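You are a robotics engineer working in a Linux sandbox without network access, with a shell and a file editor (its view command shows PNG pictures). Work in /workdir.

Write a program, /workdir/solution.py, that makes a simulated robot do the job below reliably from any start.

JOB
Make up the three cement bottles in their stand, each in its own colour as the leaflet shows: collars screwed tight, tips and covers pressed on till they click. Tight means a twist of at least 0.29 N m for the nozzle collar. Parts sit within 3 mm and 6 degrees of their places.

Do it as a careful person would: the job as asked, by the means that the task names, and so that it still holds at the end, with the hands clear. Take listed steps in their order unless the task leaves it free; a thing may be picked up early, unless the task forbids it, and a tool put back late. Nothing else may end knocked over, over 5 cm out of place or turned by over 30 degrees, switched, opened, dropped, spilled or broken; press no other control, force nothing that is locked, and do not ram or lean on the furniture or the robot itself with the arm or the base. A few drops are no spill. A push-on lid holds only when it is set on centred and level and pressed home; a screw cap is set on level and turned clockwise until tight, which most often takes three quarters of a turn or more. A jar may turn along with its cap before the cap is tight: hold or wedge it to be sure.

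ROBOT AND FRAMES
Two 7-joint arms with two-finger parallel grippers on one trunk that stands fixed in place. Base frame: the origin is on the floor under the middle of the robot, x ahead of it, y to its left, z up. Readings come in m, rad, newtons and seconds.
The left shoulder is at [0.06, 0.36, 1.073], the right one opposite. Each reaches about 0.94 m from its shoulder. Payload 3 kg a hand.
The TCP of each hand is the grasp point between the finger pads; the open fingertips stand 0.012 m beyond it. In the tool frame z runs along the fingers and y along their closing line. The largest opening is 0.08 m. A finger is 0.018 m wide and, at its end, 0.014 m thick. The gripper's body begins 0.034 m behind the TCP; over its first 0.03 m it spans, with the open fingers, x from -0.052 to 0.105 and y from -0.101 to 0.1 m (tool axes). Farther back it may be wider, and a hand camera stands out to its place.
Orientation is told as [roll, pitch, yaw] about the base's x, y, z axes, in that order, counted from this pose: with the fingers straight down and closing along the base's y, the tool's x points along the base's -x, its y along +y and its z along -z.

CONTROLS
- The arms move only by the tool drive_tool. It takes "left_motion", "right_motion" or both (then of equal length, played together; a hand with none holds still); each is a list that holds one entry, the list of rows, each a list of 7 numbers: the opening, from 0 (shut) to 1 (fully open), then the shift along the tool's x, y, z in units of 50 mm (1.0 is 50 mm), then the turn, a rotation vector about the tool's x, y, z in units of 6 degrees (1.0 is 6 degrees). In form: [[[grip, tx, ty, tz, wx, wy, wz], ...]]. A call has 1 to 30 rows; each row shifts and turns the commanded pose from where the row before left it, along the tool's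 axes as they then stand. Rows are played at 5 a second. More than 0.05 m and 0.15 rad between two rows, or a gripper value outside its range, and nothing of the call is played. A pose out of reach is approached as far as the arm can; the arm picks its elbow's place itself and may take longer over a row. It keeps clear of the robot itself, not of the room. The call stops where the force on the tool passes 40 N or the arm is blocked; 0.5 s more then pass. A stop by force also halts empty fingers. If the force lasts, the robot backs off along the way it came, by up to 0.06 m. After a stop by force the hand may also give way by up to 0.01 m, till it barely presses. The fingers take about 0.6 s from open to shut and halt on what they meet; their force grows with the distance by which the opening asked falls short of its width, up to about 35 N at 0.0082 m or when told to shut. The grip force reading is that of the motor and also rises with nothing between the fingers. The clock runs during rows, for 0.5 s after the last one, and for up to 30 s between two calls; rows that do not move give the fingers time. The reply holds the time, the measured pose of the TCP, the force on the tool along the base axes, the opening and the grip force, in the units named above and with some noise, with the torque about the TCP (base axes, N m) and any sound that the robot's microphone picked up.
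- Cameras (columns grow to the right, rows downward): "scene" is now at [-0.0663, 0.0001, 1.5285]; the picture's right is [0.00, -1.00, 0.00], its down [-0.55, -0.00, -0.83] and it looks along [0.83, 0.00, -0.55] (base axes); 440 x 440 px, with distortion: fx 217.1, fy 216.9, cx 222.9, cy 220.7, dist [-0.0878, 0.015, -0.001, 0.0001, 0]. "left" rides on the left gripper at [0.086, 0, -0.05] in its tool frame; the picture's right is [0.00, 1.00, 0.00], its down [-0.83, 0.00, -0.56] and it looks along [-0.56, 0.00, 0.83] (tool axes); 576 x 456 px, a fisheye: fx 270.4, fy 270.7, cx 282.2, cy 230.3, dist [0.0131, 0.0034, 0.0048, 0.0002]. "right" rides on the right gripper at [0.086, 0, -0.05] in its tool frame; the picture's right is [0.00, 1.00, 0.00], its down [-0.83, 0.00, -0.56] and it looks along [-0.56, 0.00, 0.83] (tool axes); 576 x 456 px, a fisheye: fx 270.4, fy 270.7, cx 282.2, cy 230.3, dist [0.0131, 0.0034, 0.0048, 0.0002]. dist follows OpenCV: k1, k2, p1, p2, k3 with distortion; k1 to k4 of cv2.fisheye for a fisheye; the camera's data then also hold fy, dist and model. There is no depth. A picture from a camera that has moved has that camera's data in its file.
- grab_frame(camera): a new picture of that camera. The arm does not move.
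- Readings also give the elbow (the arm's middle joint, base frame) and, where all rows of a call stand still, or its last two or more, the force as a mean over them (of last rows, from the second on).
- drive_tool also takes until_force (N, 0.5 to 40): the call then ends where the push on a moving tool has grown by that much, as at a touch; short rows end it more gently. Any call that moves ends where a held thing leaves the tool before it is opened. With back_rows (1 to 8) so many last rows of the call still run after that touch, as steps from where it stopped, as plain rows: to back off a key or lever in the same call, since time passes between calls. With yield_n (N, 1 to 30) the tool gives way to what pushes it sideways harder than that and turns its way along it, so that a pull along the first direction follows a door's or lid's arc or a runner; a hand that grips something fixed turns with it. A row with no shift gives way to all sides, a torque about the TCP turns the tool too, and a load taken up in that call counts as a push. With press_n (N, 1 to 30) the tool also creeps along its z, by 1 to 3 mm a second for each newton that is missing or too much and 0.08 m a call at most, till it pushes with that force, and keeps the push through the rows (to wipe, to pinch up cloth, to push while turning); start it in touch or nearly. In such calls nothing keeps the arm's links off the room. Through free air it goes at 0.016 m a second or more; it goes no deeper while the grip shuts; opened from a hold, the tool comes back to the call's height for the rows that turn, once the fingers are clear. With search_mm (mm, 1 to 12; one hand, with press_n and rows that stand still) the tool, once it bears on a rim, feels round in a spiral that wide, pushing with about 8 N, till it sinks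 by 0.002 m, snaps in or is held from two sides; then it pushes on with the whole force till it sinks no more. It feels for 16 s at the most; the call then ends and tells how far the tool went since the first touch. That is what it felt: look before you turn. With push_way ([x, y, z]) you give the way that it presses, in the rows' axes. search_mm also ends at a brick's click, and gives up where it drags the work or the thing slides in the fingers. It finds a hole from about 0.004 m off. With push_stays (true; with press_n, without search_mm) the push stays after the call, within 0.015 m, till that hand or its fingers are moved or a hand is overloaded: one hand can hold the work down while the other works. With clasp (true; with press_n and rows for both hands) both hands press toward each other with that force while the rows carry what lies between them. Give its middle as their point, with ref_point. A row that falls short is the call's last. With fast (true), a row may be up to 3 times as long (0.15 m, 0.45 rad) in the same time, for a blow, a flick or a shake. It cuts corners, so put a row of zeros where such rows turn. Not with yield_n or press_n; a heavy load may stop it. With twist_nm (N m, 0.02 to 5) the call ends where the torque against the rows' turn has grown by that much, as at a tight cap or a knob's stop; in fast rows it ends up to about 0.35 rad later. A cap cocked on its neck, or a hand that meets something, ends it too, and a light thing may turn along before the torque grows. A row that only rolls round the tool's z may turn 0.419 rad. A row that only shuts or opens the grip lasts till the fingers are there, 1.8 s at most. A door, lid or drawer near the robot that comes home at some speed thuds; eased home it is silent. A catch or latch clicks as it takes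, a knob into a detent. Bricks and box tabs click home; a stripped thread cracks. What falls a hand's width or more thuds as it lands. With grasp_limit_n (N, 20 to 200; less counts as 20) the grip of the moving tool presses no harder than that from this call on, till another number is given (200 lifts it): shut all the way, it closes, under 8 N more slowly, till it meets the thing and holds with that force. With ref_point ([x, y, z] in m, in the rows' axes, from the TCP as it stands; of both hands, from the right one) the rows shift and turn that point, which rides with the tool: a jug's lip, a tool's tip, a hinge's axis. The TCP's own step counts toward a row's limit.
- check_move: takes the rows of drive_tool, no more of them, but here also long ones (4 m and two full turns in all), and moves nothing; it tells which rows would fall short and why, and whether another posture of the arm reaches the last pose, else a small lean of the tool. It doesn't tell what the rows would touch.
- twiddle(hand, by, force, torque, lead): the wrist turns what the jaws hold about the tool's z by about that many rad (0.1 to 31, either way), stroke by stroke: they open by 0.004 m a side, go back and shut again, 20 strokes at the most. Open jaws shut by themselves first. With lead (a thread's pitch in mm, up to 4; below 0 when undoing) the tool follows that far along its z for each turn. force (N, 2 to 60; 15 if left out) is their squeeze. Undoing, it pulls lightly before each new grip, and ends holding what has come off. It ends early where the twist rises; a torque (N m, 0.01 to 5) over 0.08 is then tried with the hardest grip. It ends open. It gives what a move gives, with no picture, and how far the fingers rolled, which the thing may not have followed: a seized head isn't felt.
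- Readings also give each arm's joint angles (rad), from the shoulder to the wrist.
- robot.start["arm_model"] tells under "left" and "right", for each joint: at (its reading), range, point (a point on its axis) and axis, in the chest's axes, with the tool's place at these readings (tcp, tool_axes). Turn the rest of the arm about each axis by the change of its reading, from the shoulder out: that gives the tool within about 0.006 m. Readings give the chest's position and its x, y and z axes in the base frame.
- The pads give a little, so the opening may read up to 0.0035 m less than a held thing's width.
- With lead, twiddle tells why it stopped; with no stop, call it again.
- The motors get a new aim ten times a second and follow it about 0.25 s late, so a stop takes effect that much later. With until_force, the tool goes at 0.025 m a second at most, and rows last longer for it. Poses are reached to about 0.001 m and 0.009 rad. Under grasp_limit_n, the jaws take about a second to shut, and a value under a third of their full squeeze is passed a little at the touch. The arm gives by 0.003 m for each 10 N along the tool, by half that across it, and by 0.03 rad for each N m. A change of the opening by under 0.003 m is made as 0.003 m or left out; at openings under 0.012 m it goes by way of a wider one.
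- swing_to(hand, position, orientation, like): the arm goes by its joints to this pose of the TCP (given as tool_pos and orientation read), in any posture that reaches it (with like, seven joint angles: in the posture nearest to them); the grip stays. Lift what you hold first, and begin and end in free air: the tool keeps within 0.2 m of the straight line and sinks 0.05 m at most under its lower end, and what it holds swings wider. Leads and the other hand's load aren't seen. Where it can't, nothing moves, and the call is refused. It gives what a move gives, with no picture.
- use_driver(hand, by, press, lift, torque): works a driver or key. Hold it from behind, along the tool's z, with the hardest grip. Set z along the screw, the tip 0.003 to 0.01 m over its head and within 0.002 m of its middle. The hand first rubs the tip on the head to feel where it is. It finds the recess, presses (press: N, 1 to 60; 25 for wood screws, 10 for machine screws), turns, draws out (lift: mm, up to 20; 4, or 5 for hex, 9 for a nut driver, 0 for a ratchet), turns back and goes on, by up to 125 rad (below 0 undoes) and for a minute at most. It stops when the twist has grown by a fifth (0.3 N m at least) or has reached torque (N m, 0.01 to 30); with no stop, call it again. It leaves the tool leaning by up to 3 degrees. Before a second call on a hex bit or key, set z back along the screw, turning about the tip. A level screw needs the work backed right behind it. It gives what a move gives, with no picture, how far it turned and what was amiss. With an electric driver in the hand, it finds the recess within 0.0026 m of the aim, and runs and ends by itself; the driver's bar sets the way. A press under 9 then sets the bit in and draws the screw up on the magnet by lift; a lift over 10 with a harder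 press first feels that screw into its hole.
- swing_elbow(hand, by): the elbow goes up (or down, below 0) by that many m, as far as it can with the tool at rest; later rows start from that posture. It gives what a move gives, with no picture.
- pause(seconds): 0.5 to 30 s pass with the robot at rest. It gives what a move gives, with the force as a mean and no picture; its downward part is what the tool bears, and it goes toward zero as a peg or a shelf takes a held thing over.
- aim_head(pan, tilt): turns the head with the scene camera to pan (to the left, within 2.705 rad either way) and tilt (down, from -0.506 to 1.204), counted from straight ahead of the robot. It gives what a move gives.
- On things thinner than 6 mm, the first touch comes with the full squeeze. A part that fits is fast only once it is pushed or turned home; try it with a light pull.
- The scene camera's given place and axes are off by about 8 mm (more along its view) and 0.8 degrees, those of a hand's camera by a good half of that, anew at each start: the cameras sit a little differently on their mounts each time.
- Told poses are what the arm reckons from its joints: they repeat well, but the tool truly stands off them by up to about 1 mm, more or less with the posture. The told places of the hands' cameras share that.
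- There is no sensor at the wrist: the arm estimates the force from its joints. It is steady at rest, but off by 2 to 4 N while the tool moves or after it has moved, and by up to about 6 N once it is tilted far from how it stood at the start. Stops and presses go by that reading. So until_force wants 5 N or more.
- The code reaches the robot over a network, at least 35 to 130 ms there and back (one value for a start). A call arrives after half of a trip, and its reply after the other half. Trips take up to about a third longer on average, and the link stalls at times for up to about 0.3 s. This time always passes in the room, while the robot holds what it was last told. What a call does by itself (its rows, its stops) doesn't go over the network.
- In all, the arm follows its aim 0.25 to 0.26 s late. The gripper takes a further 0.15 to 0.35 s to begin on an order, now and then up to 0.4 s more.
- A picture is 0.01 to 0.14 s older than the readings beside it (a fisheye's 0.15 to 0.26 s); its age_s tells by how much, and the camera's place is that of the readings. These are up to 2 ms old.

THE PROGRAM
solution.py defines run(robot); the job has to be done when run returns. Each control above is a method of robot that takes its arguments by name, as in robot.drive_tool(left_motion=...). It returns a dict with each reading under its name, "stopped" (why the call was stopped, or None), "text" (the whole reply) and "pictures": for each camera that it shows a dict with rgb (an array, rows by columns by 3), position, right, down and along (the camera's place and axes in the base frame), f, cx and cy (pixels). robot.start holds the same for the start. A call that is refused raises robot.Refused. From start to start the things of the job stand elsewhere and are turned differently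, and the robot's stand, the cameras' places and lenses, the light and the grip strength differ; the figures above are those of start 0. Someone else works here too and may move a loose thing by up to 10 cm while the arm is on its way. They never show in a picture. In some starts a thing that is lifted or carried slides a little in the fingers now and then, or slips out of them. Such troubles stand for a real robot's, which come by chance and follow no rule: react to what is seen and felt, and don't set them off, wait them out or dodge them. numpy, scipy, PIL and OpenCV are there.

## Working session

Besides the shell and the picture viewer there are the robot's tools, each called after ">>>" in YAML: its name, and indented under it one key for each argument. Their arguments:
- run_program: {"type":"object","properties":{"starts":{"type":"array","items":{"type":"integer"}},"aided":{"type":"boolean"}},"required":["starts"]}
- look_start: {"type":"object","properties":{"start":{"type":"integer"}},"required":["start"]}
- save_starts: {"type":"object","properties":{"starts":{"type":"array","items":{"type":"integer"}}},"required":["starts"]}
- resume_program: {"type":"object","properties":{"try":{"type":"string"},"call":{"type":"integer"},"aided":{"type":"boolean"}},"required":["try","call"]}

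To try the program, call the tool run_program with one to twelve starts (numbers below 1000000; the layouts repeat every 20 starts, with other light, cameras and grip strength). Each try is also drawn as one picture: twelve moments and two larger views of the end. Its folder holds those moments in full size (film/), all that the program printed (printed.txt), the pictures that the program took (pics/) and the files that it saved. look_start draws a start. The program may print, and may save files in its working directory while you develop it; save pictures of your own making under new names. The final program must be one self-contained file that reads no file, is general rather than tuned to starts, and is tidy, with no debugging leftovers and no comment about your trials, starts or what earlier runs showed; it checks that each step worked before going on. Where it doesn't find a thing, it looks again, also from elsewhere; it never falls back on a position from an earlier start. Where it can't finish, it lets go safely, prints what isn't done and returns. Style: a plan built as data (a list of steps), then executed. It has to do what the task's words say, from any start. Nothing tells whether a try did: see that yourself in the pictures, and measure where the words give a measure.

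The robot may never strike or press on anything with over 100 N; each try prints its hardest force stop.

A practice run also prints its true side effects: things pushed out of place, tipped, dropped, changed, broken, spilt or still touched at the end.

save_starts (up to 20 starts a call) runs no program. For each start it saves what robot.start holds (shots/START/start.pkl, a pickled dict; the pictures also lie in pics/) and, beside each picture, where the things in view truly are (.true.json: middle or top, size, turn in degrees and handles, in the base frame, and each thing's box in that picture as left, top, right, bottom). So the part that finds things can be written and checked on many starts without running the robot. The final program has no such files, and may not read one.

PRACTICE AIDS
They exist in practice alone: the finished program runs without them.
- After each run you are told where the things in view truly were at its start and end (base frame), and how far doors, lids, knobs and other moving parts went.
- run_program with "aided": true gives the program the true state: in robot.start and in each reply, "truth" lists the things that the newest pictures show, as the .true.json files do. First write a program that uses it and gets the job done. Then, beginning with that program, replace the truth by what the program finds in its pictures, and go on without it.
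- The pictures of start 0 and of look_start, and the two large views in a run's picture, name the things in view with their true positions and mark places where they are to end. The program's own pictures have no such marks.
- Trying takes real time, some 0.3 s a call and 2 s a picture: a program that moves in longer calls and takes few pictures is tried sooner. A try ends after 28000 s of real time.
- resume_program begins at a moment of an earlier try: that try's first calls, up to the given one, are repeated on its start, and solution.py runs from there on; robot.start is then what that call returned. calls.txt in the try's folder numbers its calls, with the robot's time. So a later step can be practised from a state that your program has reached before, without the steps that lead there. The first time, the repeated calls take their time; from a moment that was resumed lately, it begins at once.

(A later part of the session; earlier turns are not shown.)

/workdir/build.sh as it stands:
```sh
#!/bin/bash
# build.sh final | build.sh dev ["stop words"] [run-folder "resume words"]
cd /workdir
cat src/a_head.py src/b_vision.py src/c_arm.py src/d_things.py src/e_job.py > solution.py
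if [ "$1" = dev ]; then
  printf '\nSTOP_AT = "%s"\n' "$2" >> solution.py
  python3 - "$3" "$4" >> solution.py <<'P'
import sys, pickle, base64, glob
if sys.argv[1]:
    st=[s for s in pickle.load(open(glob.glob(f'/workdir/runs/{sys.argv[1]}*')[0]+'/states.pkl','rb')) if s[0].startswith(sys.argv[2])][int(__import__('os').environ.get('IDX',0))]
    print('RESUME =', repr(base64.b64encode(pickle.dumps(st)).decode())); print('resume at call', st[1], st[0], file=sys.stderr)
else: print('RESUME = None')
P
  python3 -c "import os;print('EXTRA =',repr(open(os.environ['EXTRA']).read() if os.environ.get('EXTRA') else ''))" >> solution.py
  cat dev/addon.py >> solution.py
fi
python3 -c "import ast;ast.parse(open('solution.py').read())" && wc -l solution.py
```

```bash
cd /workdir && cat src/e_job.py | sed -n 1,360p
```

```text
# ---------------------------------------------------------------- the bench: looking and getting about

Stance = namedtuple('Stance', 'cost hand place axes opening')
Guess = namedtuple('Guess', 'share part foot axes')


class Bench:
    """What is known of the bench, and the ways to look at it and to move over it."""
    OUTLOOKS = [(0.12, 0.0), (-0.08, 0.0), (0.04, 0.9), (0.04, -0.9), (0.2, 0.0)]
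    RACK = np.r_[np.mgrid[-74:74:38j, -12:12:7j, 8:8:1j].reshape(3, -1).T, [(x, 0, 14) for x in (-50, 0, 50)]] * MM

    def __init__(self, robot):
        self.link = Link(robot)
        self.left, self.right = self.hands = Hand(self.link, 'left'), Hand(self.link, 'right')
        self.stand, self.parts, self.racks, self.resting_places = None, {}, [], []

    @property
    def board(self):
        return self.stand.top[2] - StandShape.HEIGHT

    def obstacles(self, near, above, *without):
        """Points on the things near a place that stand above some height."""
        things = [self.stand] + [part for part in self.parts.values() if part.foot is not None and part not in without]
        points = np.vstack([thing.surface() for thing in things] + self.racks)
        return np.vstack([points[(length((points - near)[:, :2]) < 0.22) & (points[:, 2] > above)], near + 10 * UP])

    def room(self, hand, place, axes):
        """The free distance round the hand and its load in that pose."""
        boxes = hand.boxes(hand.reading('width'))
        return min(gap(boxes, place, axes, self.obstacles(place, self.board)), lowest(boxes, place, axes) - self.board)

    def travel(self, hand, place, axes):
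        """Up, across and down, just high enough for the hand and its load to pass over everything."""
        start, start_axes = hand.aim, hand.aim_axes
        needed = min(12 * MM, self.room(hand, start, start_axes), self.room(hand, place, axes)) - 1 * MM
        for height in max(start[2], place[2]) + np.arange(20) * 10 * MM:
            ends = [hand.within_reach(np.r_[end[:2], height], way) for end, way in ((start, start_axes), (place, axes))]
            if all(self.room(hand, *pose) > needed for pose in hand.path(ends[0], start_axes, ends[1], axes, 15 * MM)):
                break
        if height - start[2] > 5 * MM:
            hand.go(ends[0], start_axes, 20 * MM)
        hand.cruise(ends[1] if height - place[2] > 5 * MM else place, axes)
        if height - place[2] > 5 * MM:
            hand.go(place, axes, 20 * MM)

    def park(self, hand):
        place = np.array([0.52, self.stand.top[1] + 0.41 * hand.sign, self.board + 0.24])
        if hand.is_level:
            hand.go(hand.aim + hand.aim_axes[:, 2] * (0.58 - hand.aim[0]))
            hand.go(np.r_[hand.aim[:2], place[2] + 0.03])
            hand.swing_to(place + 0.03 * UP, FINGERS_DOWN, [0.0, 0.3, 0.0, 1.9, 0.0, 1.0, 0.0])
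        elif length(hand.place - place) > 0.05:
            self.travel(hand, place, FINGERS_DOWN)

    def get_ready(self, hand, opening):
        """Get the other hand out of the way, and set the opening where the fingers have room for that."""
        for other in self.hands:
            if other is not hand or other.is_level:
                self.park(other)
        place, boxes = hand.aim, hand.sweep(hand.opening, opening)
        while gap(boxes, place, hand.aim_axes, self.obstacles(place, self.board)) < 4 * MM:
            place = place + 5 * MM * UP
        if place[2] > hand.aim[2]:
            hand.go(place, step=10 * MM)
        hand.jaws(opening)

    def look_both_sides(self, hand, place, axes, back=45 * MM, aside=25 * MM):
        """Two views of what lies at the fingers in that pose, from a little way back."""
        views = []
        for side in sorted((-aside, aside), key=lambda side: length(place + axes[:, 1] * side - hand.place)):
            post = hand.within_reach(place + axes @ [0, side, -back], axes)
            while self.room(hand, post, axes) < 8 * MM:
                post = post + 5 * MM * UP
            self.travel(hand, post, axes)
            views.append(hand.look())
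        return views

    def find_stand(self):
        for x, hand, y in product((0.6, 0.68, 0.5), self.hands, (0.14, 0.34)):
            views = []
            for side in (0.05, -0.05):
                hand.go(np.array([x, (y + side) * hand.sign, 1.0]), FINGERS_DOWN)
                views.append(hand.look())
            hand.go(np.array([0.52, 0.36 * hand.sign, 1.0]), FINGERS_DOWN)
            stand = Stand.find(views)
            if stand:
                return stand
        raise Trouble('the stand is not to be seen')

    def follow_stand(self):
        """Find the stand anew, and move what is built up in it along."""
        for hand in self.hands:
            self.park(hand)
        stand, found = self.stand, self.find_stand()
        spin = found.axes @ stand.axes.T
        for part in self.parts.values():
            if part.state != LOOSE:
                part.foot, part.axes = found.top + spin @ (part.foot - stand.top), spin @ part.axes
        stand.top, stand.axes = found.top, found.axes

    def note_rack(self, kind):
        """Note the rack with three pegs under a row of parts."""
        feet = np.array([part.foot for part in self.parts.values() if part.kind is kind and part.foot is not None])
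        if len(feet) == 3:
            row = np.linalg.svd(feet - feet.mean(0))[2][0]
            self.racks.append(np.r_[feet.mean(0)[:2], self.board] + self.RACK @ turn(UP * bearing(row)).T)

    def search(self, views, parts):
        """Tell which part each patch of colour looks most like, and give lost parts the pose of their best patch."""
        built = [part for part in self.parts.values() if part.state != LOOSE]
        for colour in {part.colour for part in parts}:
            rivals = [part for part in self.parts.values() if part.colour == colour and part.state == LOOSE]
            places = [spot for spot in spots(views, colour) if -10 * MM < spot[2] - self.board < 0.14
                      and all(length(part.surface() - spot).min() > 6 * MM for part in built)]
            guesses = [max((self.guess(views, part, spot) for part in rivals), key=lambda guess: guess.share)
                       for spot in places]
            for share, part, foot, axes in sorted(guesses, key=lambda guess: -guess.share):
                if share > 0.56 and part in parts and part.foot is None:
                    part.foot, part.axes = foot, axes
        for part in parts:
            if part.foot is None and part.base in built:
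                seat = part.base.at(part.kind.seat)
                if all(view.frames(seat) for view in views) and part.shown(views, seat, np.eye(3)) > 0.8:
                    part.foot, part.axes = seat, np.eye(3)

    def guess(self, views, part, spot):
        """The likeliest pose of a part at a spot, standing, lying or leaning."""
        guesses = [Guess(0.0, part, spot, np.eye(3))]
        known_elsewhere = part.foot is not None and length(part.middle - spot) > 20 * MM
        for axes in part.poses()[:None if spot[2] - self.board < 75 * MM else 1]:
            share, foot = lay_on(views, part.shape, part.colour, spot, axes)
            if share > 0.5 and self.could_rest(part, foot, axes):
                likelihood = 0.03 * axes[2, 2] - 0.04 * part.needs_prop(axes) - 0.15 * known_elsewhere
                guesses.append(Guess(share + likelihood, part, foot, axes))
        return max(guesses, key=lambda guess: guess.share)

    def could_rest(self, part, foot, axes):
        """Whether the pose has something to rest on, and is not taken by the stand or by a part that is built in."""
        middle = foot + axes[:, 2] * part.shape.height / 2
        for other in self.parts.values():
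            if other.state != LOOSE and other is not part.base and length(other.middle - middle) < 12 * MM:
                return False
        points = foot + part.shape.surface @ axes.T
        pockets = np.array([Pocket(self.stand, colour).at(6 * MM) for colour in COLOURS])
        if part.kind is BOTTLE and axes[2, 2] > 0.8 and length(pockets - foot).min() < 20 * MM:
            return True
        if part.needs_prop(axes) and length(self.obstacles(foot, self.board, part)[:, None] - points[::3]).min() > 12 * MM:
            return False
        depths, height = self.stand.depth_of(points), points[:, 2].min() - self.board
        over_stand = self.stand.depth_of(np.r_[middle[:2], self.board]) > -10 * MM
        return depths.max() < 4 * MM and -14 * MM < height < (0.13 if over_stand else 22 * MM)

    def survey(self, parts):
        """Look over the bench till all these parts are found; after a false find, another outlook comes first."""
        row = [self.stand.top + [0, y, 0] for y in (-0.3, 0.3, -0.1, 0.1)]
        last_seen = [part.lost_near for part in parts if part.lost_near is not None]
        outlooks = np.roll(self.OUTLOOKS, -parts[0].misses, 0)
        for (nearer, yaw), target in [*product(outlooks[:3], last_seen), *product(outlooks, row)]:
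            lost = [part for part in parts if part.foot is None]
            if not lost:
                return
            hand = min((hand for hand in self.hands if not hand.load), key=lambda hand: length(hand.shoulder - target))
            self.get_ready(hand, hand.OPEN)
            place = np.r_[target[0] - nearer, target[1], self.board + 0.17]
            self.search(self.look_both_sides(hand, place, tool_axes(yaw, 0.1), 0.0, 40 * MM), lost)

    def notice_changes(self, views):
        """Follow loose parts that the views show to be no longer where they were."""
        for part in self.parts.values():
            if part.state == LOOSE and part.foot is not None and all(view.frames(part.foot) for view in views):
                if part.shown(views, part.foot, part.axes) < 0.2:
                    before, part.foot = part.foot, None
                    self.search(views, [part])
                    if part.foot is None:
                        part.foot = before


# ---------------------------------------------------------------- handling parts

class Handler(Bench):
    """Picking parts up and putting them down."""
    YAWS = np.arange(24) * np.pi / 12
    TILTS, STEEPEST = (0, 0.12, 0.25, 0.4, 0.6, -0.2, -0.4), 0.93

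    @staticmethod
    def opening_for(part, slack):
        return round(2 * (part.shape.radius + slack), 3)

    @staticmethod
    def best(stances):
        possible = [stance for stance in stances if stance and stance.cost < np.inf]
        return min(possible, key=lambda stance: stance.cost, default=None)

    def stance(self, hand, part, grip, goal, picking):
        """The best pose of a hand that has the part at the goal; grip and goal are each a foot and an axis."""
        foot, axis = goal
        frame = axes_along(axis) if axis[2] < 1 else np.eye(3)
        own = foot + part.shape.surface @ frame.T
        floor = max(own[:, 2].min(), self.board - 1 * MM) if picking else self.board
        lean = swing(FINGERS_DOWN @ grip[1], UP)
        if not picking and foot[2] < floor + 2 * MM:
            slant = np.clip(length(lean) - self.STEEPEST, 0, part.kind.slant)
            lean, foot = lean - unit(lean) * slant, foot + UP * part.shape.radius * np.sin(slant)
        opening = self.opening_for(part, 10 * MM if picking else part.kind.slack)
        boxes, shut = (hand.boxes(width, loaded=False) for width in (opening, 2 * part.shape.radius))
        others = self.obstacles(foot, floor + 4 * MM, part)
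        stances = []
        for yaw in self.YAWS:
            axes = frame @ turn(UP * yaw) @ turn(lean) @ FINGERS_DOWN
            place = foot - axes @ grip[0]
            rise = max(0.0, floor + 1.2 * MM - lowest(boxes, place, axes))
            place = place + rise * UP
            strain, too_steep = hand.strain(place, axes), length(swing(axes[:, 2], -UP)) > self.STEEPEST + 0.01
            if strain == np.inf or too_steep or rise > (3 if axis[2] > 0.5 else 7.5) * MM:
                continue
            if picking and (gap(boxes, place, axes, own) < 1.5 * MM or gap(shut, place, axes, others) < 3.5 * MM):
                continue
            room = min(gap(boxes, place + lift, axes, others) for lift in (0, 15 * MM * UP, -20 * MM * axes[:, 2]))
            if room > (2.5 if axis[2] > 0.5 else 6) * MM:
                stances.append(Stance(strain + max(0.0, 1.5 - room / (10 * MM)), hand, place, axes, opening))
        return self.best(stances)

    def stance_for(self, part, foot):
        """The best stance for taking a part with a grip that can then set it upright with its foot there."""
        height = part.kind.grip if part.stands else max(part.kind.grip, 11.5 * MM)
        start = (part.at(height) - UP * height, UP) if part.stands else (part.foot, part.axes[:, 2])
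        stances, lying_tilts = [], (0.49 - part.lean, 0.41 - part.lean) * (not part.stands)
        for hand, tilt in product(self.hands, self.TILTS + lying_tilts):
            axis = tool_axes(0, tilt).T @ UP
            pick = self.stance(hand, part, (hand.PAD - axis * height, axis), start, True)
            put = pick and self.stance(hand, part, ((start[0] - pick.place) @ pick.axes, axis), (foot, UP), False)
            if put:
                stances.append(pick._replace(cost=pick.cost + put.cost + 2 * abs(tilt - part.kind.tilt)))
        return self.best(stances)

    def stance_above(self, part):
        """The stance with the most room for taking a part from above, however it lies."""
        own, others, stances = part.surface(), self.obstacles(part.foot, self.board, part), []
        for hand, yaw, tilt, shift in product(self.hands, self.YAWS, (0, 0.3, -0.3, 0.55, -0.55), np.arange(-8, 9, 2) * MM):
            axes = tool_axes(yaw, tilt)
            place = part.at(part.kind.grip - 2 * MM) + shift * axes[:, 0]
            local = (own - place) @ axes
            ends = local[:, 1].min(), local[:, 1].max()
            opening = round(ends[1] - ends[0] + 7 * MM, 3)
            back = max(12 * MM - min(0.75 * part.shape.radius, 10 * MM), -local[:, 2].min() - 30 * MM)
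            place = place + axes @ [0, np.mean(ends), -back]
            boxes = hand.sweep(0, opening)
            place[2] += max(0.0, max(own[:, 2].min(), self.board) + 1 * MM - lowest(boxes, place, axes))
            if opening <= hand.OPEN and hand.strain(place, axes) < np.inf:
                near = others[others[:, 2] > lowest(boxes, place, axes)]
                room = min(gap(boxes, place + lift, axes, near) for lift in (0, 15 * MM * UP))
                sight = np.linspace(part.middle, place + axes @ (hand.lens - 40 * MM * UP), 12)[2:8]
                hidden, askew = length(near[:, None] - sight).min() < 7 * MM, abs(part.axes[:, 2] @ axes[:, 1])
                cost = (hand.strain(place, axes) + max(0.0, 3 - room / (1.5 * MM)) + abs(shift) / (12 * MM) + 3 * abs(tilt)
                        + askew * (0.5 + 2 * np.sqrt(1 - min(askew, 1) ** 2)) + 2 * hidden
                        + sum(abs(way @ axes[:, 1]) > 0.95 for way in part.tried))
                stances += [Stance(cost, hand, place, axes, opening)] * int(room > 0.5 * MM)
        return self.best(stances)

    def choose_grasp(self, part):
        """A stance for taking a part: to its base if that can be, else to stand it up, else to get it into the clear."""
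        stance = (part.stands or not part.tried) and self.stance_for(part, part.base.at(part.kind.seat))
        if not stance and not part.tried:
            stance = self.stance_for(part, self.resting_place(part))
        stance = stance or self.stance_above(part)
        if not stance:
            part.lose(part.foot)
            raise Trouble(f'no hand can get at the {part}')
        return stance

    def resting_place(self, part):
        """The clearest place in front of the stand."""
        def merit(place):
            room = length(self.obstacles(place, self.board, part) - place).min()
            return min(room, 70 * MM) - 0.05 * length(place - self.stand.top)
        return max((np.r_[place[:2], self.board] for place in self.resting_places), key=merit)

    def stance_for_looking(self, part):
        """Where to look at a part from; after every other miss from right above it, where nothing stands behind it."""
        hands, overhead, stances = self.hands, part.misses % 2, []
        if part.stands:
            grasp = self.choose_grasp(part)
            if not overhead:
                return grasp
            hands = [grasp.hand]
        for hand, side in product(hands, (-np.pi / 2, np.pi / 2)):
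            axes = tool_axes(bearing(part.axes[:, 2]) + side)
            place = part.middle + 12 * MM * UP - overhead * 75 * MM * axes[:, 0]
            cost = hand.strain(hand.within_reach(place, axes), axes) + length(place - hand.shoulder)
            stances.append(Stance(cost, hand, place, axes, hand.OPEN))
        return self.best(stances)

    def look_at_loose(self, part):
        """Take a close look at a loose part; returns the hand that did, if the part is about where it was expected."""
        expected, stance = part.middle, self.stance_for_looking(part)
        if not stance:
            part.lose(expected)
            raise Trouble(f'no hand can get a close look at the {part}')
        self.get_ready(stance.hand, stance.opening)
        views = self.look_both_sides(stance.hand, stance.place, stance.axes)
        if not (part.measure(views, needed=0.5) if part.stands else part.examine(views)):
            part.misses += 1
            part.lose(expected)
            self.search(views, [part])
            return None
        self.notice_changes(views)
        return stance.hand if length(part.middle - expected) < 15 * MM else None

    def pick(self, part):
        """Find a part, take it and lift it; returns the hand."""
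        for _ in range(4):
            self.survey([part])
            if part.foot is None:
                raise Trouble(f'the {part} is nowhere to be seen')
            witness = self.look_at_loose(part)
            stance = witness and self.choose_grasp(part)
            if stance and (stance.hand is witness or not part.stands):
                self.grasp(part, stance)
                return stance.hand
        raise Trouble(f'the {part} is not where it was seen')

    def grasp(self, part, stance):
        _, hand, place, axes, opening = stance
        self.get_ready(hand, opening)
        self.travel(hand, place - 45 * MM * axes[:, 2], axes)
        hand.settle(place - 35 * MM * axes[:, 2], axes)
        if not part.is_in(hand.look()):
            raise Trouble(f'the {part} is not under the open fingers')
        part.tried.append(axes[:, 1])
        if not hand.go(place + 1 * MM * UP, axes, 4 * MM, until_force=8) or hand.place[2] - place[2] > 3.5 * MM:
            raise Trouble(f'the hand met something on its way to the {part}')
        if not part.stands and part.kind is not BOTTLE:
            hand.go(place - 2.5 * MM * UP, step=1 * MM, until_force=6)
            place = np.r_[place[:2], hand.place[2] + 0.4 * MM]
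        hand.settle(place, axes)
        hand.take(part)
        hand.go(hand.aim + 30 * MM * UP, step=6 * MM)
        part.tried, part.misses = [], 0

    def check_load(self, hand, view):
        """See whether the part has slid down or swung in the fingers, and allow for it."""
        part, (known, known_axes) = hand.load, hand.load_pose
        frame = turn(UP * bearing(hand.axes[:, 1]))
        foot, axes, _ = fit([view], [part.shape], part.colour, known, known_axes,
                            [0.5 * MM, part.kind.sway * 20 * MM, 3 * MM, part.kind.sway, 0.05, 0.05], frame)
        before, after = (view.match(part.shape, part.colour, *pose).overlap for pose in ((known, known_axes), (foot, axes)))
        if after > before - 0.01 and (length(foot - known) > 1.5 * MM or length(axes[:, 2] - known_axes[:, 2]) > 0.05):
            hand.load_foot, hand.load_axes = (foot - hand.place) @ hand.axes, hand.axes.T @ axes

    def load_stance(self, hand, foot):
        """The best stance for setting the hand's load upright with its foot there, if there is one."""
        return self.stance(hand, hand.load, (hand.load_foot, hand.load_axes[:, 2]), (foot, UP), False)

    def lying_stance(self, hand, spot):
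        """The best stance for laying the hand's load on a spot with its top slantwise to the robot, ready to be stood up."""
        stances = []
        for axes in map(tool_axes, self.YAWS):
            axis = axes @ hand.load_axes[:, 2]
            place = spot - axes @ hand.load_foot - axis * hand.load.shape.height / 2
            boxes = hand.boxes(hand.reading('width') + 8 * MM)
```

```bash
cd /workdir && cp -r src /tmp/src_ctx11_a && sed -n 360,700p src/e_job.py
```

```text
            boxes = hand.boxes(hand.reading('width') + 8 * MM)
            place[2] += self.board + 1 * MM - lowest(boxes, place, axes)
            room = gap(boxes, place, axes, self.obstacles(place, self.board))
            askew = abs(abs(bearing(axis @ self.stand.axes)) - np.radians(145))
            cost = hand.strain(place, axes) + max(0.0, 3 - room / (5 * MM)) + 2 * askew
            stances.append(Stance(cost, hand, place, axes, None))
        return self.best(stances)

    def release(self, hand):
        """Take the push off the part, open the fingers and draw back; returns the part.

        A bottle can cling to one pad, so it is wiped off downward and the fingers open wide before they rise.
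        """
        part = hand.load
        hand.go(np.r_[hand.aim[:2], hand.place[2] - 0.5 * MM], step=3 * MM)
        part.foot, part.axes = hand.load_pose
        hand.load = None
        hand.ease_open(9 * MM)
        if part.kind is BOTTLE and part.stands:
            hand.go(hand.aim - 4 * MM * UP, step=2 * MM, until_force=8)
            hand.jaws(self.opening_for(part, part.kind.slack))
        hand.go(hand.aim + 40 * MM * UP, step=8 * MM)
        return part

    def set_aside(self, hand):
        """Put the hand's load down in the clear, upright if the grip allows it."""
        spot = self.resting_place(hand.load)
        stance = self.load_stance(hand, spot) or self.lying_stance(hand, spot)
        if not stance:
            raise Trouble(f'there is no place to put the {hand.load} down')
        self.travel(hand, stance.place + 20 * MM * UP, stance.axes)
        hand.go(stance.place - 4 * MM * UP, step=2 * MM, until_force=6)
        part = self.release(hand)
        part.lose(part.foot)

    def stance_at_mouth(self, hand):
        return self.load_stance(hand, hand.load.base.at(hand.load.kind.mouth))

    def bring(self, part):
        """Fetch a part and hold it centred over its base; one that is awkwardly held is set down and taken anew."""
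        for _ in range(5):
            hand = next((hand for hand in self.hands if hand.load is part), None) or self.pick(part)
            stance = self.stance_at_mouth(hand)
            if stance:
                views = self.look_both_sides(hand, stance.place, stance.axes, 30 * MM)
                if not part.base.measure(views):
                    self.follow_stand()
                    raise Trouble(f'the {part.base} was not where it was expected')
                self.check_load(hand, views[-1])
                stance = self.stance_at_mouth(hand)
            if stance:
                self.travel(hand, stance.place + 14 * MM * UP, stance.axes)
                return hand, stance
            self.set_aside(hand)
        raise Trouble(f'the {part} cannot be brought upright')

    def probes(self, hand, stance, spreads):
        """Hold the load over the mouth of its base, then over one spot after another in rings round it."""
        part = hand.load
        for spread, angle in [(0.0, 0), *product(spreads, (180, 0, 120, 300, 60, 240))]:
            place = stance.place + stance.axes[:, 1] @ turn(UP * np.radians(angle + 90)) * spread
            hand.settle(place + 5 * MM * UP, stance.axes)
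            yield place
            hand.go(np.r_[hand.aim[:2], place[2] + 5 * MM], step=3 * MM)
        hand.go(hand.aim + 25 * MM * UP, step=5 * MM)
        self.set_aside(hand)
        raise Trouble(f'the {part} finds no way on to the {part.base}')

    def let_go_on_base(self, hand, stance, tolerance):
        """Release a part and see that it sits on its base."""
        part = self.release(hand)
        part.state = ON_BASE
        seat = part.base.at(part.kind.seat)
        looks = (self.look_both_sides(hand, stance.place, stance.axes, back, back - 10 * MM) for back in (35 * MM, 50 * MM))
        if not any(part.measure(views, 5 * MM) for views in looks):
            part.lose(seat)
            raise Trouble(f'the {part} is not to be seen on the {part.base}')
        if length(part.foot - seat) > tolerance or part.lean > (0.07 if part.kind is BOTTLE else 0.1):
            part.state = LOOSE
            raise Trouble(f'the {part} sits {length(part.foot - seat) / MM:.1f} mm and {np.degrees(part.lean):.0f} degrees off')


# ---------------------------------------------------------------- the job's steps

class Job(Handler):
    def find_things(self):
        for hand in self.hands:
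            hand.go(np.array([0.52, 0.36 * hand.sign, 1.0]), FINGERS_DOWN)
            hand.calibrate()
        self.stand = self.find_stand()
        for colour in COLOURS:
            base = Pocket(self.stand, colour)
            for kind in (BOTTLE, COLLAR, TIP, COVER):
                base = self.parts[kind.name, colour] = Part(kind, colour, base)
        self.resting_places = [self.stand.top + self.stand.axes @ [-0.12, y, 0] for y in np.arange(-4, 6) * 0.03]
        self.survey(list(self.parts.values()))
        self.note_rack(TIP)
        self.note_rack(COVER)

    def seat_bottle(self, colour):
        bottle = self.parts['bottle', colour]
        hand, stance = self.bring(bottle)
        for place in self.probes(hand, stance, [1.2 * MM, 2.4 * MM]):
            if hand.go(place - 8 * MM * UP, step=2 * MM, until_force=7):
                break
        floor = place - BOTTLE.mouth * UP
        hand.go(floor - 3 * MM * UP, step=3 * MM, until_force=8)
        if hand.place[2] - floor[2] > 3.5 * MM:
            raise Trouble(f'the {bottle} stopped {(hand.place[2] - floor[2]) / MM:.0f} mm short of the floor of its pocket')
        self.let_go_on_base(hand, stance, 3.5 * MM)
        self.stand.empty.discard(bottle.base.index)

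    def set_collar(self, colour):
        hand, stance = self.bring(self.parts['collar', colour])
        hand.settle(stance.place + 5 * MM * UP, stance.axes)
        hand.go(stance.place - 6 * MM * UP, step=2 * MM, until_force=10)
        self.let_go_on_base(hand, stance, 3.5 * MM)

    def run_down_collar(self, colour):
        """Turn a collar stroke by stroke till it sinks no further."""
        collar, hand = self.parts['collar', colour], self.left
        axes = tool_axes(hand.middle_yaw(collar.foot) + hand.TWIST_LIMIT)
        self.get_ready(hand, self.opening_for(collar, 7 * MM))
        if not collar.measure(self.look_both_sides(hand, collar.at(13.5 * MM), axes)):
            raise Trouble(f'the {collar} is not to be seen on its bottle')
        self.travel(hand, collar.at(13.5 * MM) + 35 * MM * UP, axes)
        if not hand.go(collar.at(14.5 * MM), axes, 5 * MM, until_force=8):
            raise Trouble(f'the hand met something on its way to the {collar}')
        for _ in range(8):
            before = collar.foot[2]
            hand.settle(collar.at(13.5 * MM), axes)
            hand.jaws(0.0)
            hand.roll(2 * hand.TWIST_LIMIT, 0.21, press_n=10)
            hand.go(hand.aim + 6 * MM * UP, step=3 * MM)
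            hand.jaws(self.opening_for(collar, 7 * MM))
            views = [hand.look()]
            hand.roll(-2 * hand.TWIST_LIMIT)
            if not collar.measure(views + [hand.look()], 5 * MM):
                raise Trouble(f'the {collar} is not to be seen on its bottle')
            if before - collar.foot[2] < 1.3 * MM and collar.foot[2] < collar.base.at(COLLAR_HOME + 3 * MM)[2]:
                hand.go(hand.aim + 40 * MM * UP, step=10 * MM)
                collar.state = RUN_DOWN
                return
        raise Trouble(f'the {collar} does not run down its thread')

    def hold_bottle(self, bottle):
        """Take a bottle from the front with the right hand level, just over the stand."""
        hand = self.right
        axes = self.stand.axes @ tool_axes(np.pi, -np.radians(87))
        ahead, aside = self.stand.axes[:, 0], self.stand.axes[:, 1]
        hand.jaws(self.opening_for(bottle, 8 * MM))
        if not hand.is_level:
            self.park(self.left)
            hand.swing_to(bottle.foot - 0.15 * ahead + 0.24 * UP, axes, [0.55, 1.0, 0.02, 1.59, -2.47, 1.0, -0.35])
        views = []
        for side in (20 * MM, -20 * MM):
            hand.go(bottle.foot - 65 * MM * ahead + side * aside + 65 * MM * UP, axes, 25 * MM)
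            views.append(hand.look())
        if not bottle.measure(views):
            raise Trouble(f'the {bottle} is not where it was')
        place = bottle.at(49 * MM) - 8 * MM * ahead
        hand.settle(place - 40 * MM * ahead, axes)
        if not hand.go(place, axes, 5 * MM, until_force=8):
            raise Trouble(f'the hand met something on its way to the {bottle}')
        hand.settle(place, axes)
        hand.jaws(0.0)

    def twist_felt(self):
        return (self.left.reading('wrist_torque')[2] - self.right.reading('wrist_torque')[2]) / 2

    def twist_tight(self, collar, axes):
        """Ratchet a collar with the left hand till both wrists have felt it to be tight in three strokes running."""
        hand, place, peaks = self.left, collar.at(13.5 * MM), []
        while len(peaks) < 3 or min(peaks[-3:]) < 0.32:
            if len(peaks) == 14:
                raise Trouble(f'the {collar} takes a twist of only {np.mean(peaks[-3:]):.2f} N m')
            hand.settle(place, axes)
            rest, twists = self.twist_felt(), []
            hand.jaws(0.0)
            while len(twists) < 6 and max(twists, default=0) < 0.6:
                hand.roll(np.radians(3))
                twists.append(self.twist_felt() - rest)
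            peaks.append(np.mean(sorted(twists)[-2:]))
            hand.roll(-np.radians(1.5))
            hand.jaws(self.opening_for(collar, 4 * MM))
        return np.mean(peaks[-3:])

    def tighten_collar(self, colour):
        collar, hand, holder = self.parts['collar', colour], self.left, self.right
        axes = self.stand.axes @ tool_axes(np.radians(42))
        self.hold_bottle(collar.base)
        self.travel(hand, collar.at(13.5 * MM) + 100 * MM * UP, axes)
        hand.jaws(self.opening_for(collar, 7 * MM))
        hand.settle(collar.at(13.5 * MM) + 90 * MM * UP, axes)
        if not hand.go(collar.at(14.5 * MM), axes, 5 * MM, until_force=8):
            raise Trouble(f'the hand met something on its way to the {collar}')
        if not collar.measure([hand.look()], 5 * MM):
            raise Trouble(f'the {collar} is not between the open fingers')
        print(f'The {collar} took a twist of about {self.twist_tight(collar, axes):.2f} N m.')
        hand.go(hand.aim + 110 * MM * UP, step=15 * MM)
        holder.jaws(self.opening_for(collar.base, 1 * MM))
        holder.jaws(self.opening_for(collar.base, 8 * MM))
        holder.go(holder.aim - 57 * MM * self.stand.axes[:, 0] + 3 * MM * UP, step=10 * MM)
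        collar.state = TIGHT
        if not collar.base.measure([holder.look()]):
            raise Trouble(f'the {collar.base} is not to be seen in its pocket')

    def push(self, hand, place, depth):
        """Aim that far below a pose, leaning against the way that the arm gives; returns how far below it the hand is."""
        outward = unit((place - hand.shoulder) * [1, 1, 0])
        hand.go(place - depth * (UP + 0.12 * outward), step=1.5 * MM, until_force=30)
        return place[2] - hand.place[2]

    def press_home(self, hand, mouth):
        """Push harder and harder for as long as the load keeps going in; returns whether it clicked.

        The arm is a spring, so the distance by which the hand lags behind its aim measures the push.
        """
        travel = hand.load.kind.mouth - hand.load.kind.seat
        if not hand.go(mouth - (travel - 8 * MM) * UP, step=2 * MM, until_force=7):
            return False
        first_bearing = None
        for depth in travel + np.arange(-5, 20, 2) * MM:
            sunk = self.push(hand, mouth, depth)
            if 'heard: snap' in self.link.reply['text']:
                self.push(hand, mouth, depth + 2 * MM)
                return True
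            lag = depth - sunk
            if first_bearing is None and lag > 2 * MM:
                first_bearing = sunk
            on_rim = lag > 7.5 * MM and sunk < min(first_bearing + 0.9 * MM, 8 * MM)
            if on_rim or lag > 14.5 * MM or sunk > travel + 4 * MM:
                break
        return False

    def click_on(self, part):
        hand, stance = self.bring(part)
        for place in self.probes(hand, stance, [1.8 * MM]):
            if self.press_home(hand, place):
                break
        self.let_go_on_base(hand, stance, 5 * MM)

    def fit_tip(self, colour):
        self.click_on(self.parts['tip', colour])

    def fit_cover(self, colour):
        self.click_on(self.parts['cover', colour])

    def back_off(self):
        """After trouble: let go of whatever is not being carried, and get the hands off the work."""
        for hand in self.hands:
            if not hand.load and hand.opening == 0:
                hand.ease_open(10 * MM)
            if self.stand and hand.place[2] < self.board + 0.17:
                away = -60 * MM * self.stand.axes[:, 0] if hand.is_level else (110 if self.right.is_level else 35) * MM * UP
                hand.go(hand.place + away, step=8 * MM)

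    def clear_hands(self):
        for hand in self.hands:
            if hand.load:
                self.set_aside(hand)
            self.park(hand)


# ---------------------------------------------------------------- the plan

Step = namedtuple('Step', 'words action part state')
STAGES = [
    [('stand the {} bottle in its pocket', Job.seat_bottle, 'bottle', ON_BASE)],
    [('set the {} collar on its bottle', Job.set_collar, 'collar', ON_BASE),
     ('screw the {} collar down', Job.run_down_collar, 'collar', RUN_DOWN)],
    [('tighten the {} collar', Job.tighten_collar, 'collar', TIGHT)],
    [('press the {} tip on', Job.fit_tip, 'tip', ON_BASE)],
    [('press the {} cover on', Job.fit_cover, 'cover', ON_BASE)],
]
PLAN = [Step(words.format(colour), action, (name, colour), state)
        for stage in STAGES for colour in COLOURS for words, action, name, state in stage]
TRIES, ROUNDS = 6, 2


def attempt(job, words, action, *arguments):
    """Try an action, and back off if there is trouble; returns whether it worked."""
    try:
        action(job, *arguments)
        return True
    except (Trouble, np.linalg.LinAlgError, cv2.error) as trouble:
        print(f'{words}: {trouble}')
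    if action is not Job.back_off:
        attempt(job, 'back off', Job.back_off)
    return False


def insist(job, words, action):
    return any(attempt(job, words, action) for _ in range(3))


def open_steps(job):
    return [step for step in PLAN if step.part not in job.parts or job.parts[step.part].state < step.state]


def next_step(job, tries):
    """The first open step that waits for no other on its bottle; one that keeps failing is put off to the next round."""
    firsts = {step.part[1]: step for step in reversed(open_steps(job))}
    worth_trying = [step for step in PLAN if step in firsts.values() and tries[step] < TRIES * ROUNDS]
    return min(worth_trying, key=lambda step: tries[step] // TRIES, default=None)


def run(robot):
    job, tries = Job(robot), Counter()
    ready = insist(job, 'find the stand and the parts', Job.find_things)
    while ready and (step := next_step(job, tries)):
        tries[step] += 1
        if not attempt(job, step.words, step.action, step.part[1]) and tries[step] % TRIES == 0:
            ready = insist(job, 'clear the hands', Job.clear_hands)
    if ready:
        insist(job, 'clear the hands', Job.clear_hands)
    undone = [step.words for step in open_steps(job)]
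    print('Not done: ' + '; '.join(undone) if undone else 'All three bottles are made up.')
```

```bash
cd /workdir && cat src/a_head.py src/d_things.py && ./build.sh final && awk 'length>128{print FILENAME": "FNR": "length}' solution.py; python3 -m pyflakes solution.py 2>&1 | head
```

```text
"""Makes up three cement bottles: bottles into the stand, collars screwed tight, tips and covers clicked on."""
from collections import Counter, namedtuple
from contextlib import suppress
from itertools import product

import cv2
import numpy as np
from scipy.spatial.transform import Rotation

MM = 0.001
UP = np.array([0.0, 0.0, 1.0])
FINGERS_DOWN = np.diag([-1.0, 1.0, -1.0])


class Trouble(Exception):
    """A step did not go as it should; the text tells what was seen or felt."""


class Refusal(Trouble):
    """The robot would not take a call, and nothing moved."""


def turn(vector):
    return Rotation.from_rotvec(vector).as_matrix()


def turn_of(matrix):
    return Rotation.from_matrix(matrix).as_rotvec()


def length(vectors):
    return np.linalg.norm(vectors, axis=-1)


def unit(vectors):
    return vectors / (length(vectors)[..., None] + 1e-12)


def bearing(vector):
    return np.arctan2(vector[1], vector[0])


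def swing(start, end):
    """The rotation vector that takes one direction to another the shortest way."""
    normal = np.cross(start, end)
    return unit(normal) * np.arctan2(length(normal), start @ end)


def lean_of(axis):
    return length(swing(UP, axis))


def leaning(way, lean):
    """Axes whose z leans by an angle toward a bearing, and whose y is level."""
    return turn(UP * way) @ turn([0, lean, 0])


def axes_along(axis):
    return leaning(bearing(axis), lean_of(axis))


# ---------------------------------------------------------------- things

# grip: height of the pads on the part; tilt: the hand's preferred lean; sway: how far it may swing in the fingers;
# mouth, seat: height of the part's foot on its base where it first meets it and where it comes to rest;
# slack: how far each finger moves away to let it go; rest: its lean when it has fallen over;
# slant: the lean from which it drops back on to its foot.
Kind = namedtuple('Kind', 'name shape grip tilt sway mouth seat slack rest slant', defaults=[4 * MM, np.pi / 2, 0.25])
BOTTLE_PROFILE = [(0, 18.5), (2.5, 21), (52, 21), (56.7, 19.9), (60.8, 17.4), (63.5, 12), (64.5, 9), (74, 9), (76, 8.3)]
COLLAR_PROFILE = [(0, 12.7), (0.4, 13), (11.5, 13), (13, 12.4), (15.5, 5.7), (23.7, 5.5), (23.8, 2.7), (29.5, 2.4)]
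SEATED_BOTTLE = Lathe(BOTTLE_PROFILE, band=(30, 48), sunk=25)
BOTTLE = Kind('bottle', Lathe(BOTTLE_PROFILE, band=(30, 48)), 43 * MM, 0.0, 0.15, 22 * MM, 0.0, 12 * MM)
COLLAR = Kind('collar', Lathe(COLLAR_PROFILE), 10.5 * MM, 0.25, 0.001, 76 * MM, 74 * MM, rest=2.11, slant=0.74)
TIP = Kind('tip', Lathe([(0, 5.8), (11, 5.8), (11.1, 3.7), (32.8, 1.0)]), 11.5 * MM, 0.4, 0.001, 30 * MM, 24 * MM)
COVER = Kind('cover', Lathe([(0, 6.3), (24, 6.35), (26, 6.0), (28, 2.7)]), 12.5 * MM, 0.4, 0.001, 33 * MM, 11 * MM)
COLLAR_HOME = 66 * MM
LOOSE, ON_BASE, RUN_DOWN, TIGHT = range(4)


class Stand:
    """The stand: the middle of its top, its axes, and which pocket each colour's label marks."""

    def __init__(self, top, yaw):
        self.top, self.axes = top, turn(UP * yaw)
        self.pockets, self.empty = {}, {-1, 0, 1}

    @classmethod
    def find(cls, views):
        """The stand, if a grey patch in the views has its outline and its three labels."""
        shape = StandShape(())
        for spot in spots(views, 'grey'):
            yaws = np.radians(np.arange(-60, 61, 3))
            guesses = [(*lay_on(views, shape, 'grey', spot, turn(UP * yaw)), yaw) for yaw in yaws]
            share, top, yaw = max(guesses, key=lambda guess: guess[0])
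            stand = cls(top, yaw)
            if share > 0.5 and stand.measure(views, 0.7) and stand.read_labels(views):
                return stand
        return None

    def read_labels(self, views):
        label = np.mgrid[-34:-34:1j, -32:32:33j, -24:-4:9j].reshape(3, -1).T * MM
        for colour in COLOURS:
            shares = [painted(views, colour, self.top + (label + [0, index * StandShape.PITCH, 0]) @ self.axes.T)
                      for index in (-1, 0, 1)]
            if max(shares) > 0.02:
                self.pockets[colour] = int(np.argmax(shares)) - 1
        return len(set(self.pockets.values())) == 3

    def measure(self, views, needed=0.45):
        """Correct the pose by the views; returns whether they show the stand there."""
        top, axes, matched = fit(views, [StandShape(self.empty)], None, self.top, self.axes,
                                 [5 * MM] * 3 + [1e-5, 1e-5, 0.05])
        if matched > needed:
            self.top, self.axes = top, axes
        return matched > needed

    def depth_of(self, points):
        """How deep each point lies inside the stand, pockets not counted; below zero outside it."""
        local = (points - self.top) @ self.axes
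        return np.minimum((StandShape.HALF - np.abs(local[..., :2])).min(-1), -local[..., 2])

    def surface(self):
        grid = np.mgrid[-1:1:9j, -1:1:27j].reshape(2, -1).T * StandShape.HALF
        return self.top + np.vstack([np.c_[grid, np.full(len(grid), z)] for z in (0, -14 * MM)]) @ self.axes.T


class Pocket:
    def __init__(self, stand, colour):
        self.stand, self.colour, self.index = stand, colour, stand.pockets[colour]

    def __str__(self):
        return f'{self.colour} pocket'

    def at(self, height):
        return self.stand.top + self.stand.axes @ [0, self.index * StandShape.PITCH, height - StandShape.DEPTH]

    def measure(self, views):
        return self.stand.measure(views)


class Part:
    """A bottle, collar, tip or cover, the base that it goes on, and its pose where that is known."""

    def __init__(self, kind, colour, base):
        self.kind, self.colour, self.base = kind, colour, base
        self.foot, self.axes, self.lost_near = None, np.eye(3), None
        self.state, self.tried, self.misses = LOOSE, [], 0

    def __str__(self):
        return f'{self.colour} {self.kind.name}'

    @property
    def shape(self):
        return SEATED_BOTTLE if self.kind is BOTTLE and self.state != LOOSE else self.kind.shape

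    @property
    def lean(self):
        return lean_of(self.axes[:, 2])

    @property
    def stands(self):
        return self.lean < 0.15

    @property
    def middle(self):
        return self.at(self.shape.height / 2)

    def at(self, height):
        return self.foot + self.axes[:, 2] * height

    def surface(self):
        return self.foot + self.shape.surface @ self.axes.T

    def poses(self):
        """Axes for the ways that it may stand, lie or lean."""
        counts = {0.0: 1, np.pi / 2: 18, self.kind.rest: 18, 0.96: 14, 0.49: 10}
        return [leaning(2 * np.pi * n / count, lean) for lean, count in counts.items() for n in range(count)]

    def needs_prop(self, axes):
        return np.abs(lean_of(axes[:, 2]) - np.array([0.0, np.pi / 2, self.kind.rest])).min() > 0.15

    def lose(self, near):
        self.foot, self.lost_near, self.state = None, near, LOOSE

    def shown(self, views, foot, axes):
        return np.mean([view.match(self.shape, self.colour, foot, axes).shown for view in views])

    def is_in(self, view):
        """Whether the view shows the part's colour in its place or, where that is turned away, its outline."""
        matched = fit([view], [self.shape], self.colour, self.foot, self.axes, [2 * MM] * 3 + [0.05] * 3, reach=3 * MM)[2]
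        return self.shown([view], self.foot, self.axes) > 0.35 or matched > 0.45

    def measure(self, views, reach=10 * MM, needed=0.35):
        """Correct the pose by the views; returns whether they show the part there."""
        foot, axes, matched = fit(views, [self.shape], self.colour, self.foot, self.axes, [5 * MM] * 3 + [0.1] * 3,
                                  reach=reach)
        seen = matched > needed and (self.shown(views, foot, axes) > 0.55 or self.kind is BOTTLE and matched > 0.6)
        if seen:
            self.foot, self.axes = foot, axes
        return seen

    def examine(self, views):
        """Like measure, for a part that lies or leans: either end may be its top, and its slope is in doubt."""
        fits, half = [], self.shape.height / 2
        for axis in (self.axes[:, 2], -self.axes[:, 2]):
            for lean in (self.kind.rest, *lean_of(axis) + np.array([0.0, 0.3, -0.3])):
                axes = leaning(bearing(axis), lean)
                foot = self.middle - axes[:, 2] * half
                for reach in (10 * MM, 3 * MM):
                    foot, axes, matched = fit(views, [self.shape], self.colour, foot, axes, [5 * MM] * 3 + [0.2] * 3, reach=reach)
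                overlap = np.mean([view.match(self.shape, self.colour, foot, axes).overlap for view in views])
                fits.append((matched + overlap - 0.05 * self.needs_prop(axes), foot + axes[:, 2] * half, axes))
        score, middle, axes = max(fits, key=lambda found: found[0])
        if score > 1.0:
            lean = lean_of(axes[:, 2])
            self.axes = leaning(bearing(axes[:, 2]), self.kind.rest if abs(lean - self.kind.rest) < 0.27 else lean)
            self.foot = middle - self.axes[:, 2] * half
        return score > 1.0


1460 solution.py
solution.py: 773: 130
python3.13: No module named pyflakes
```

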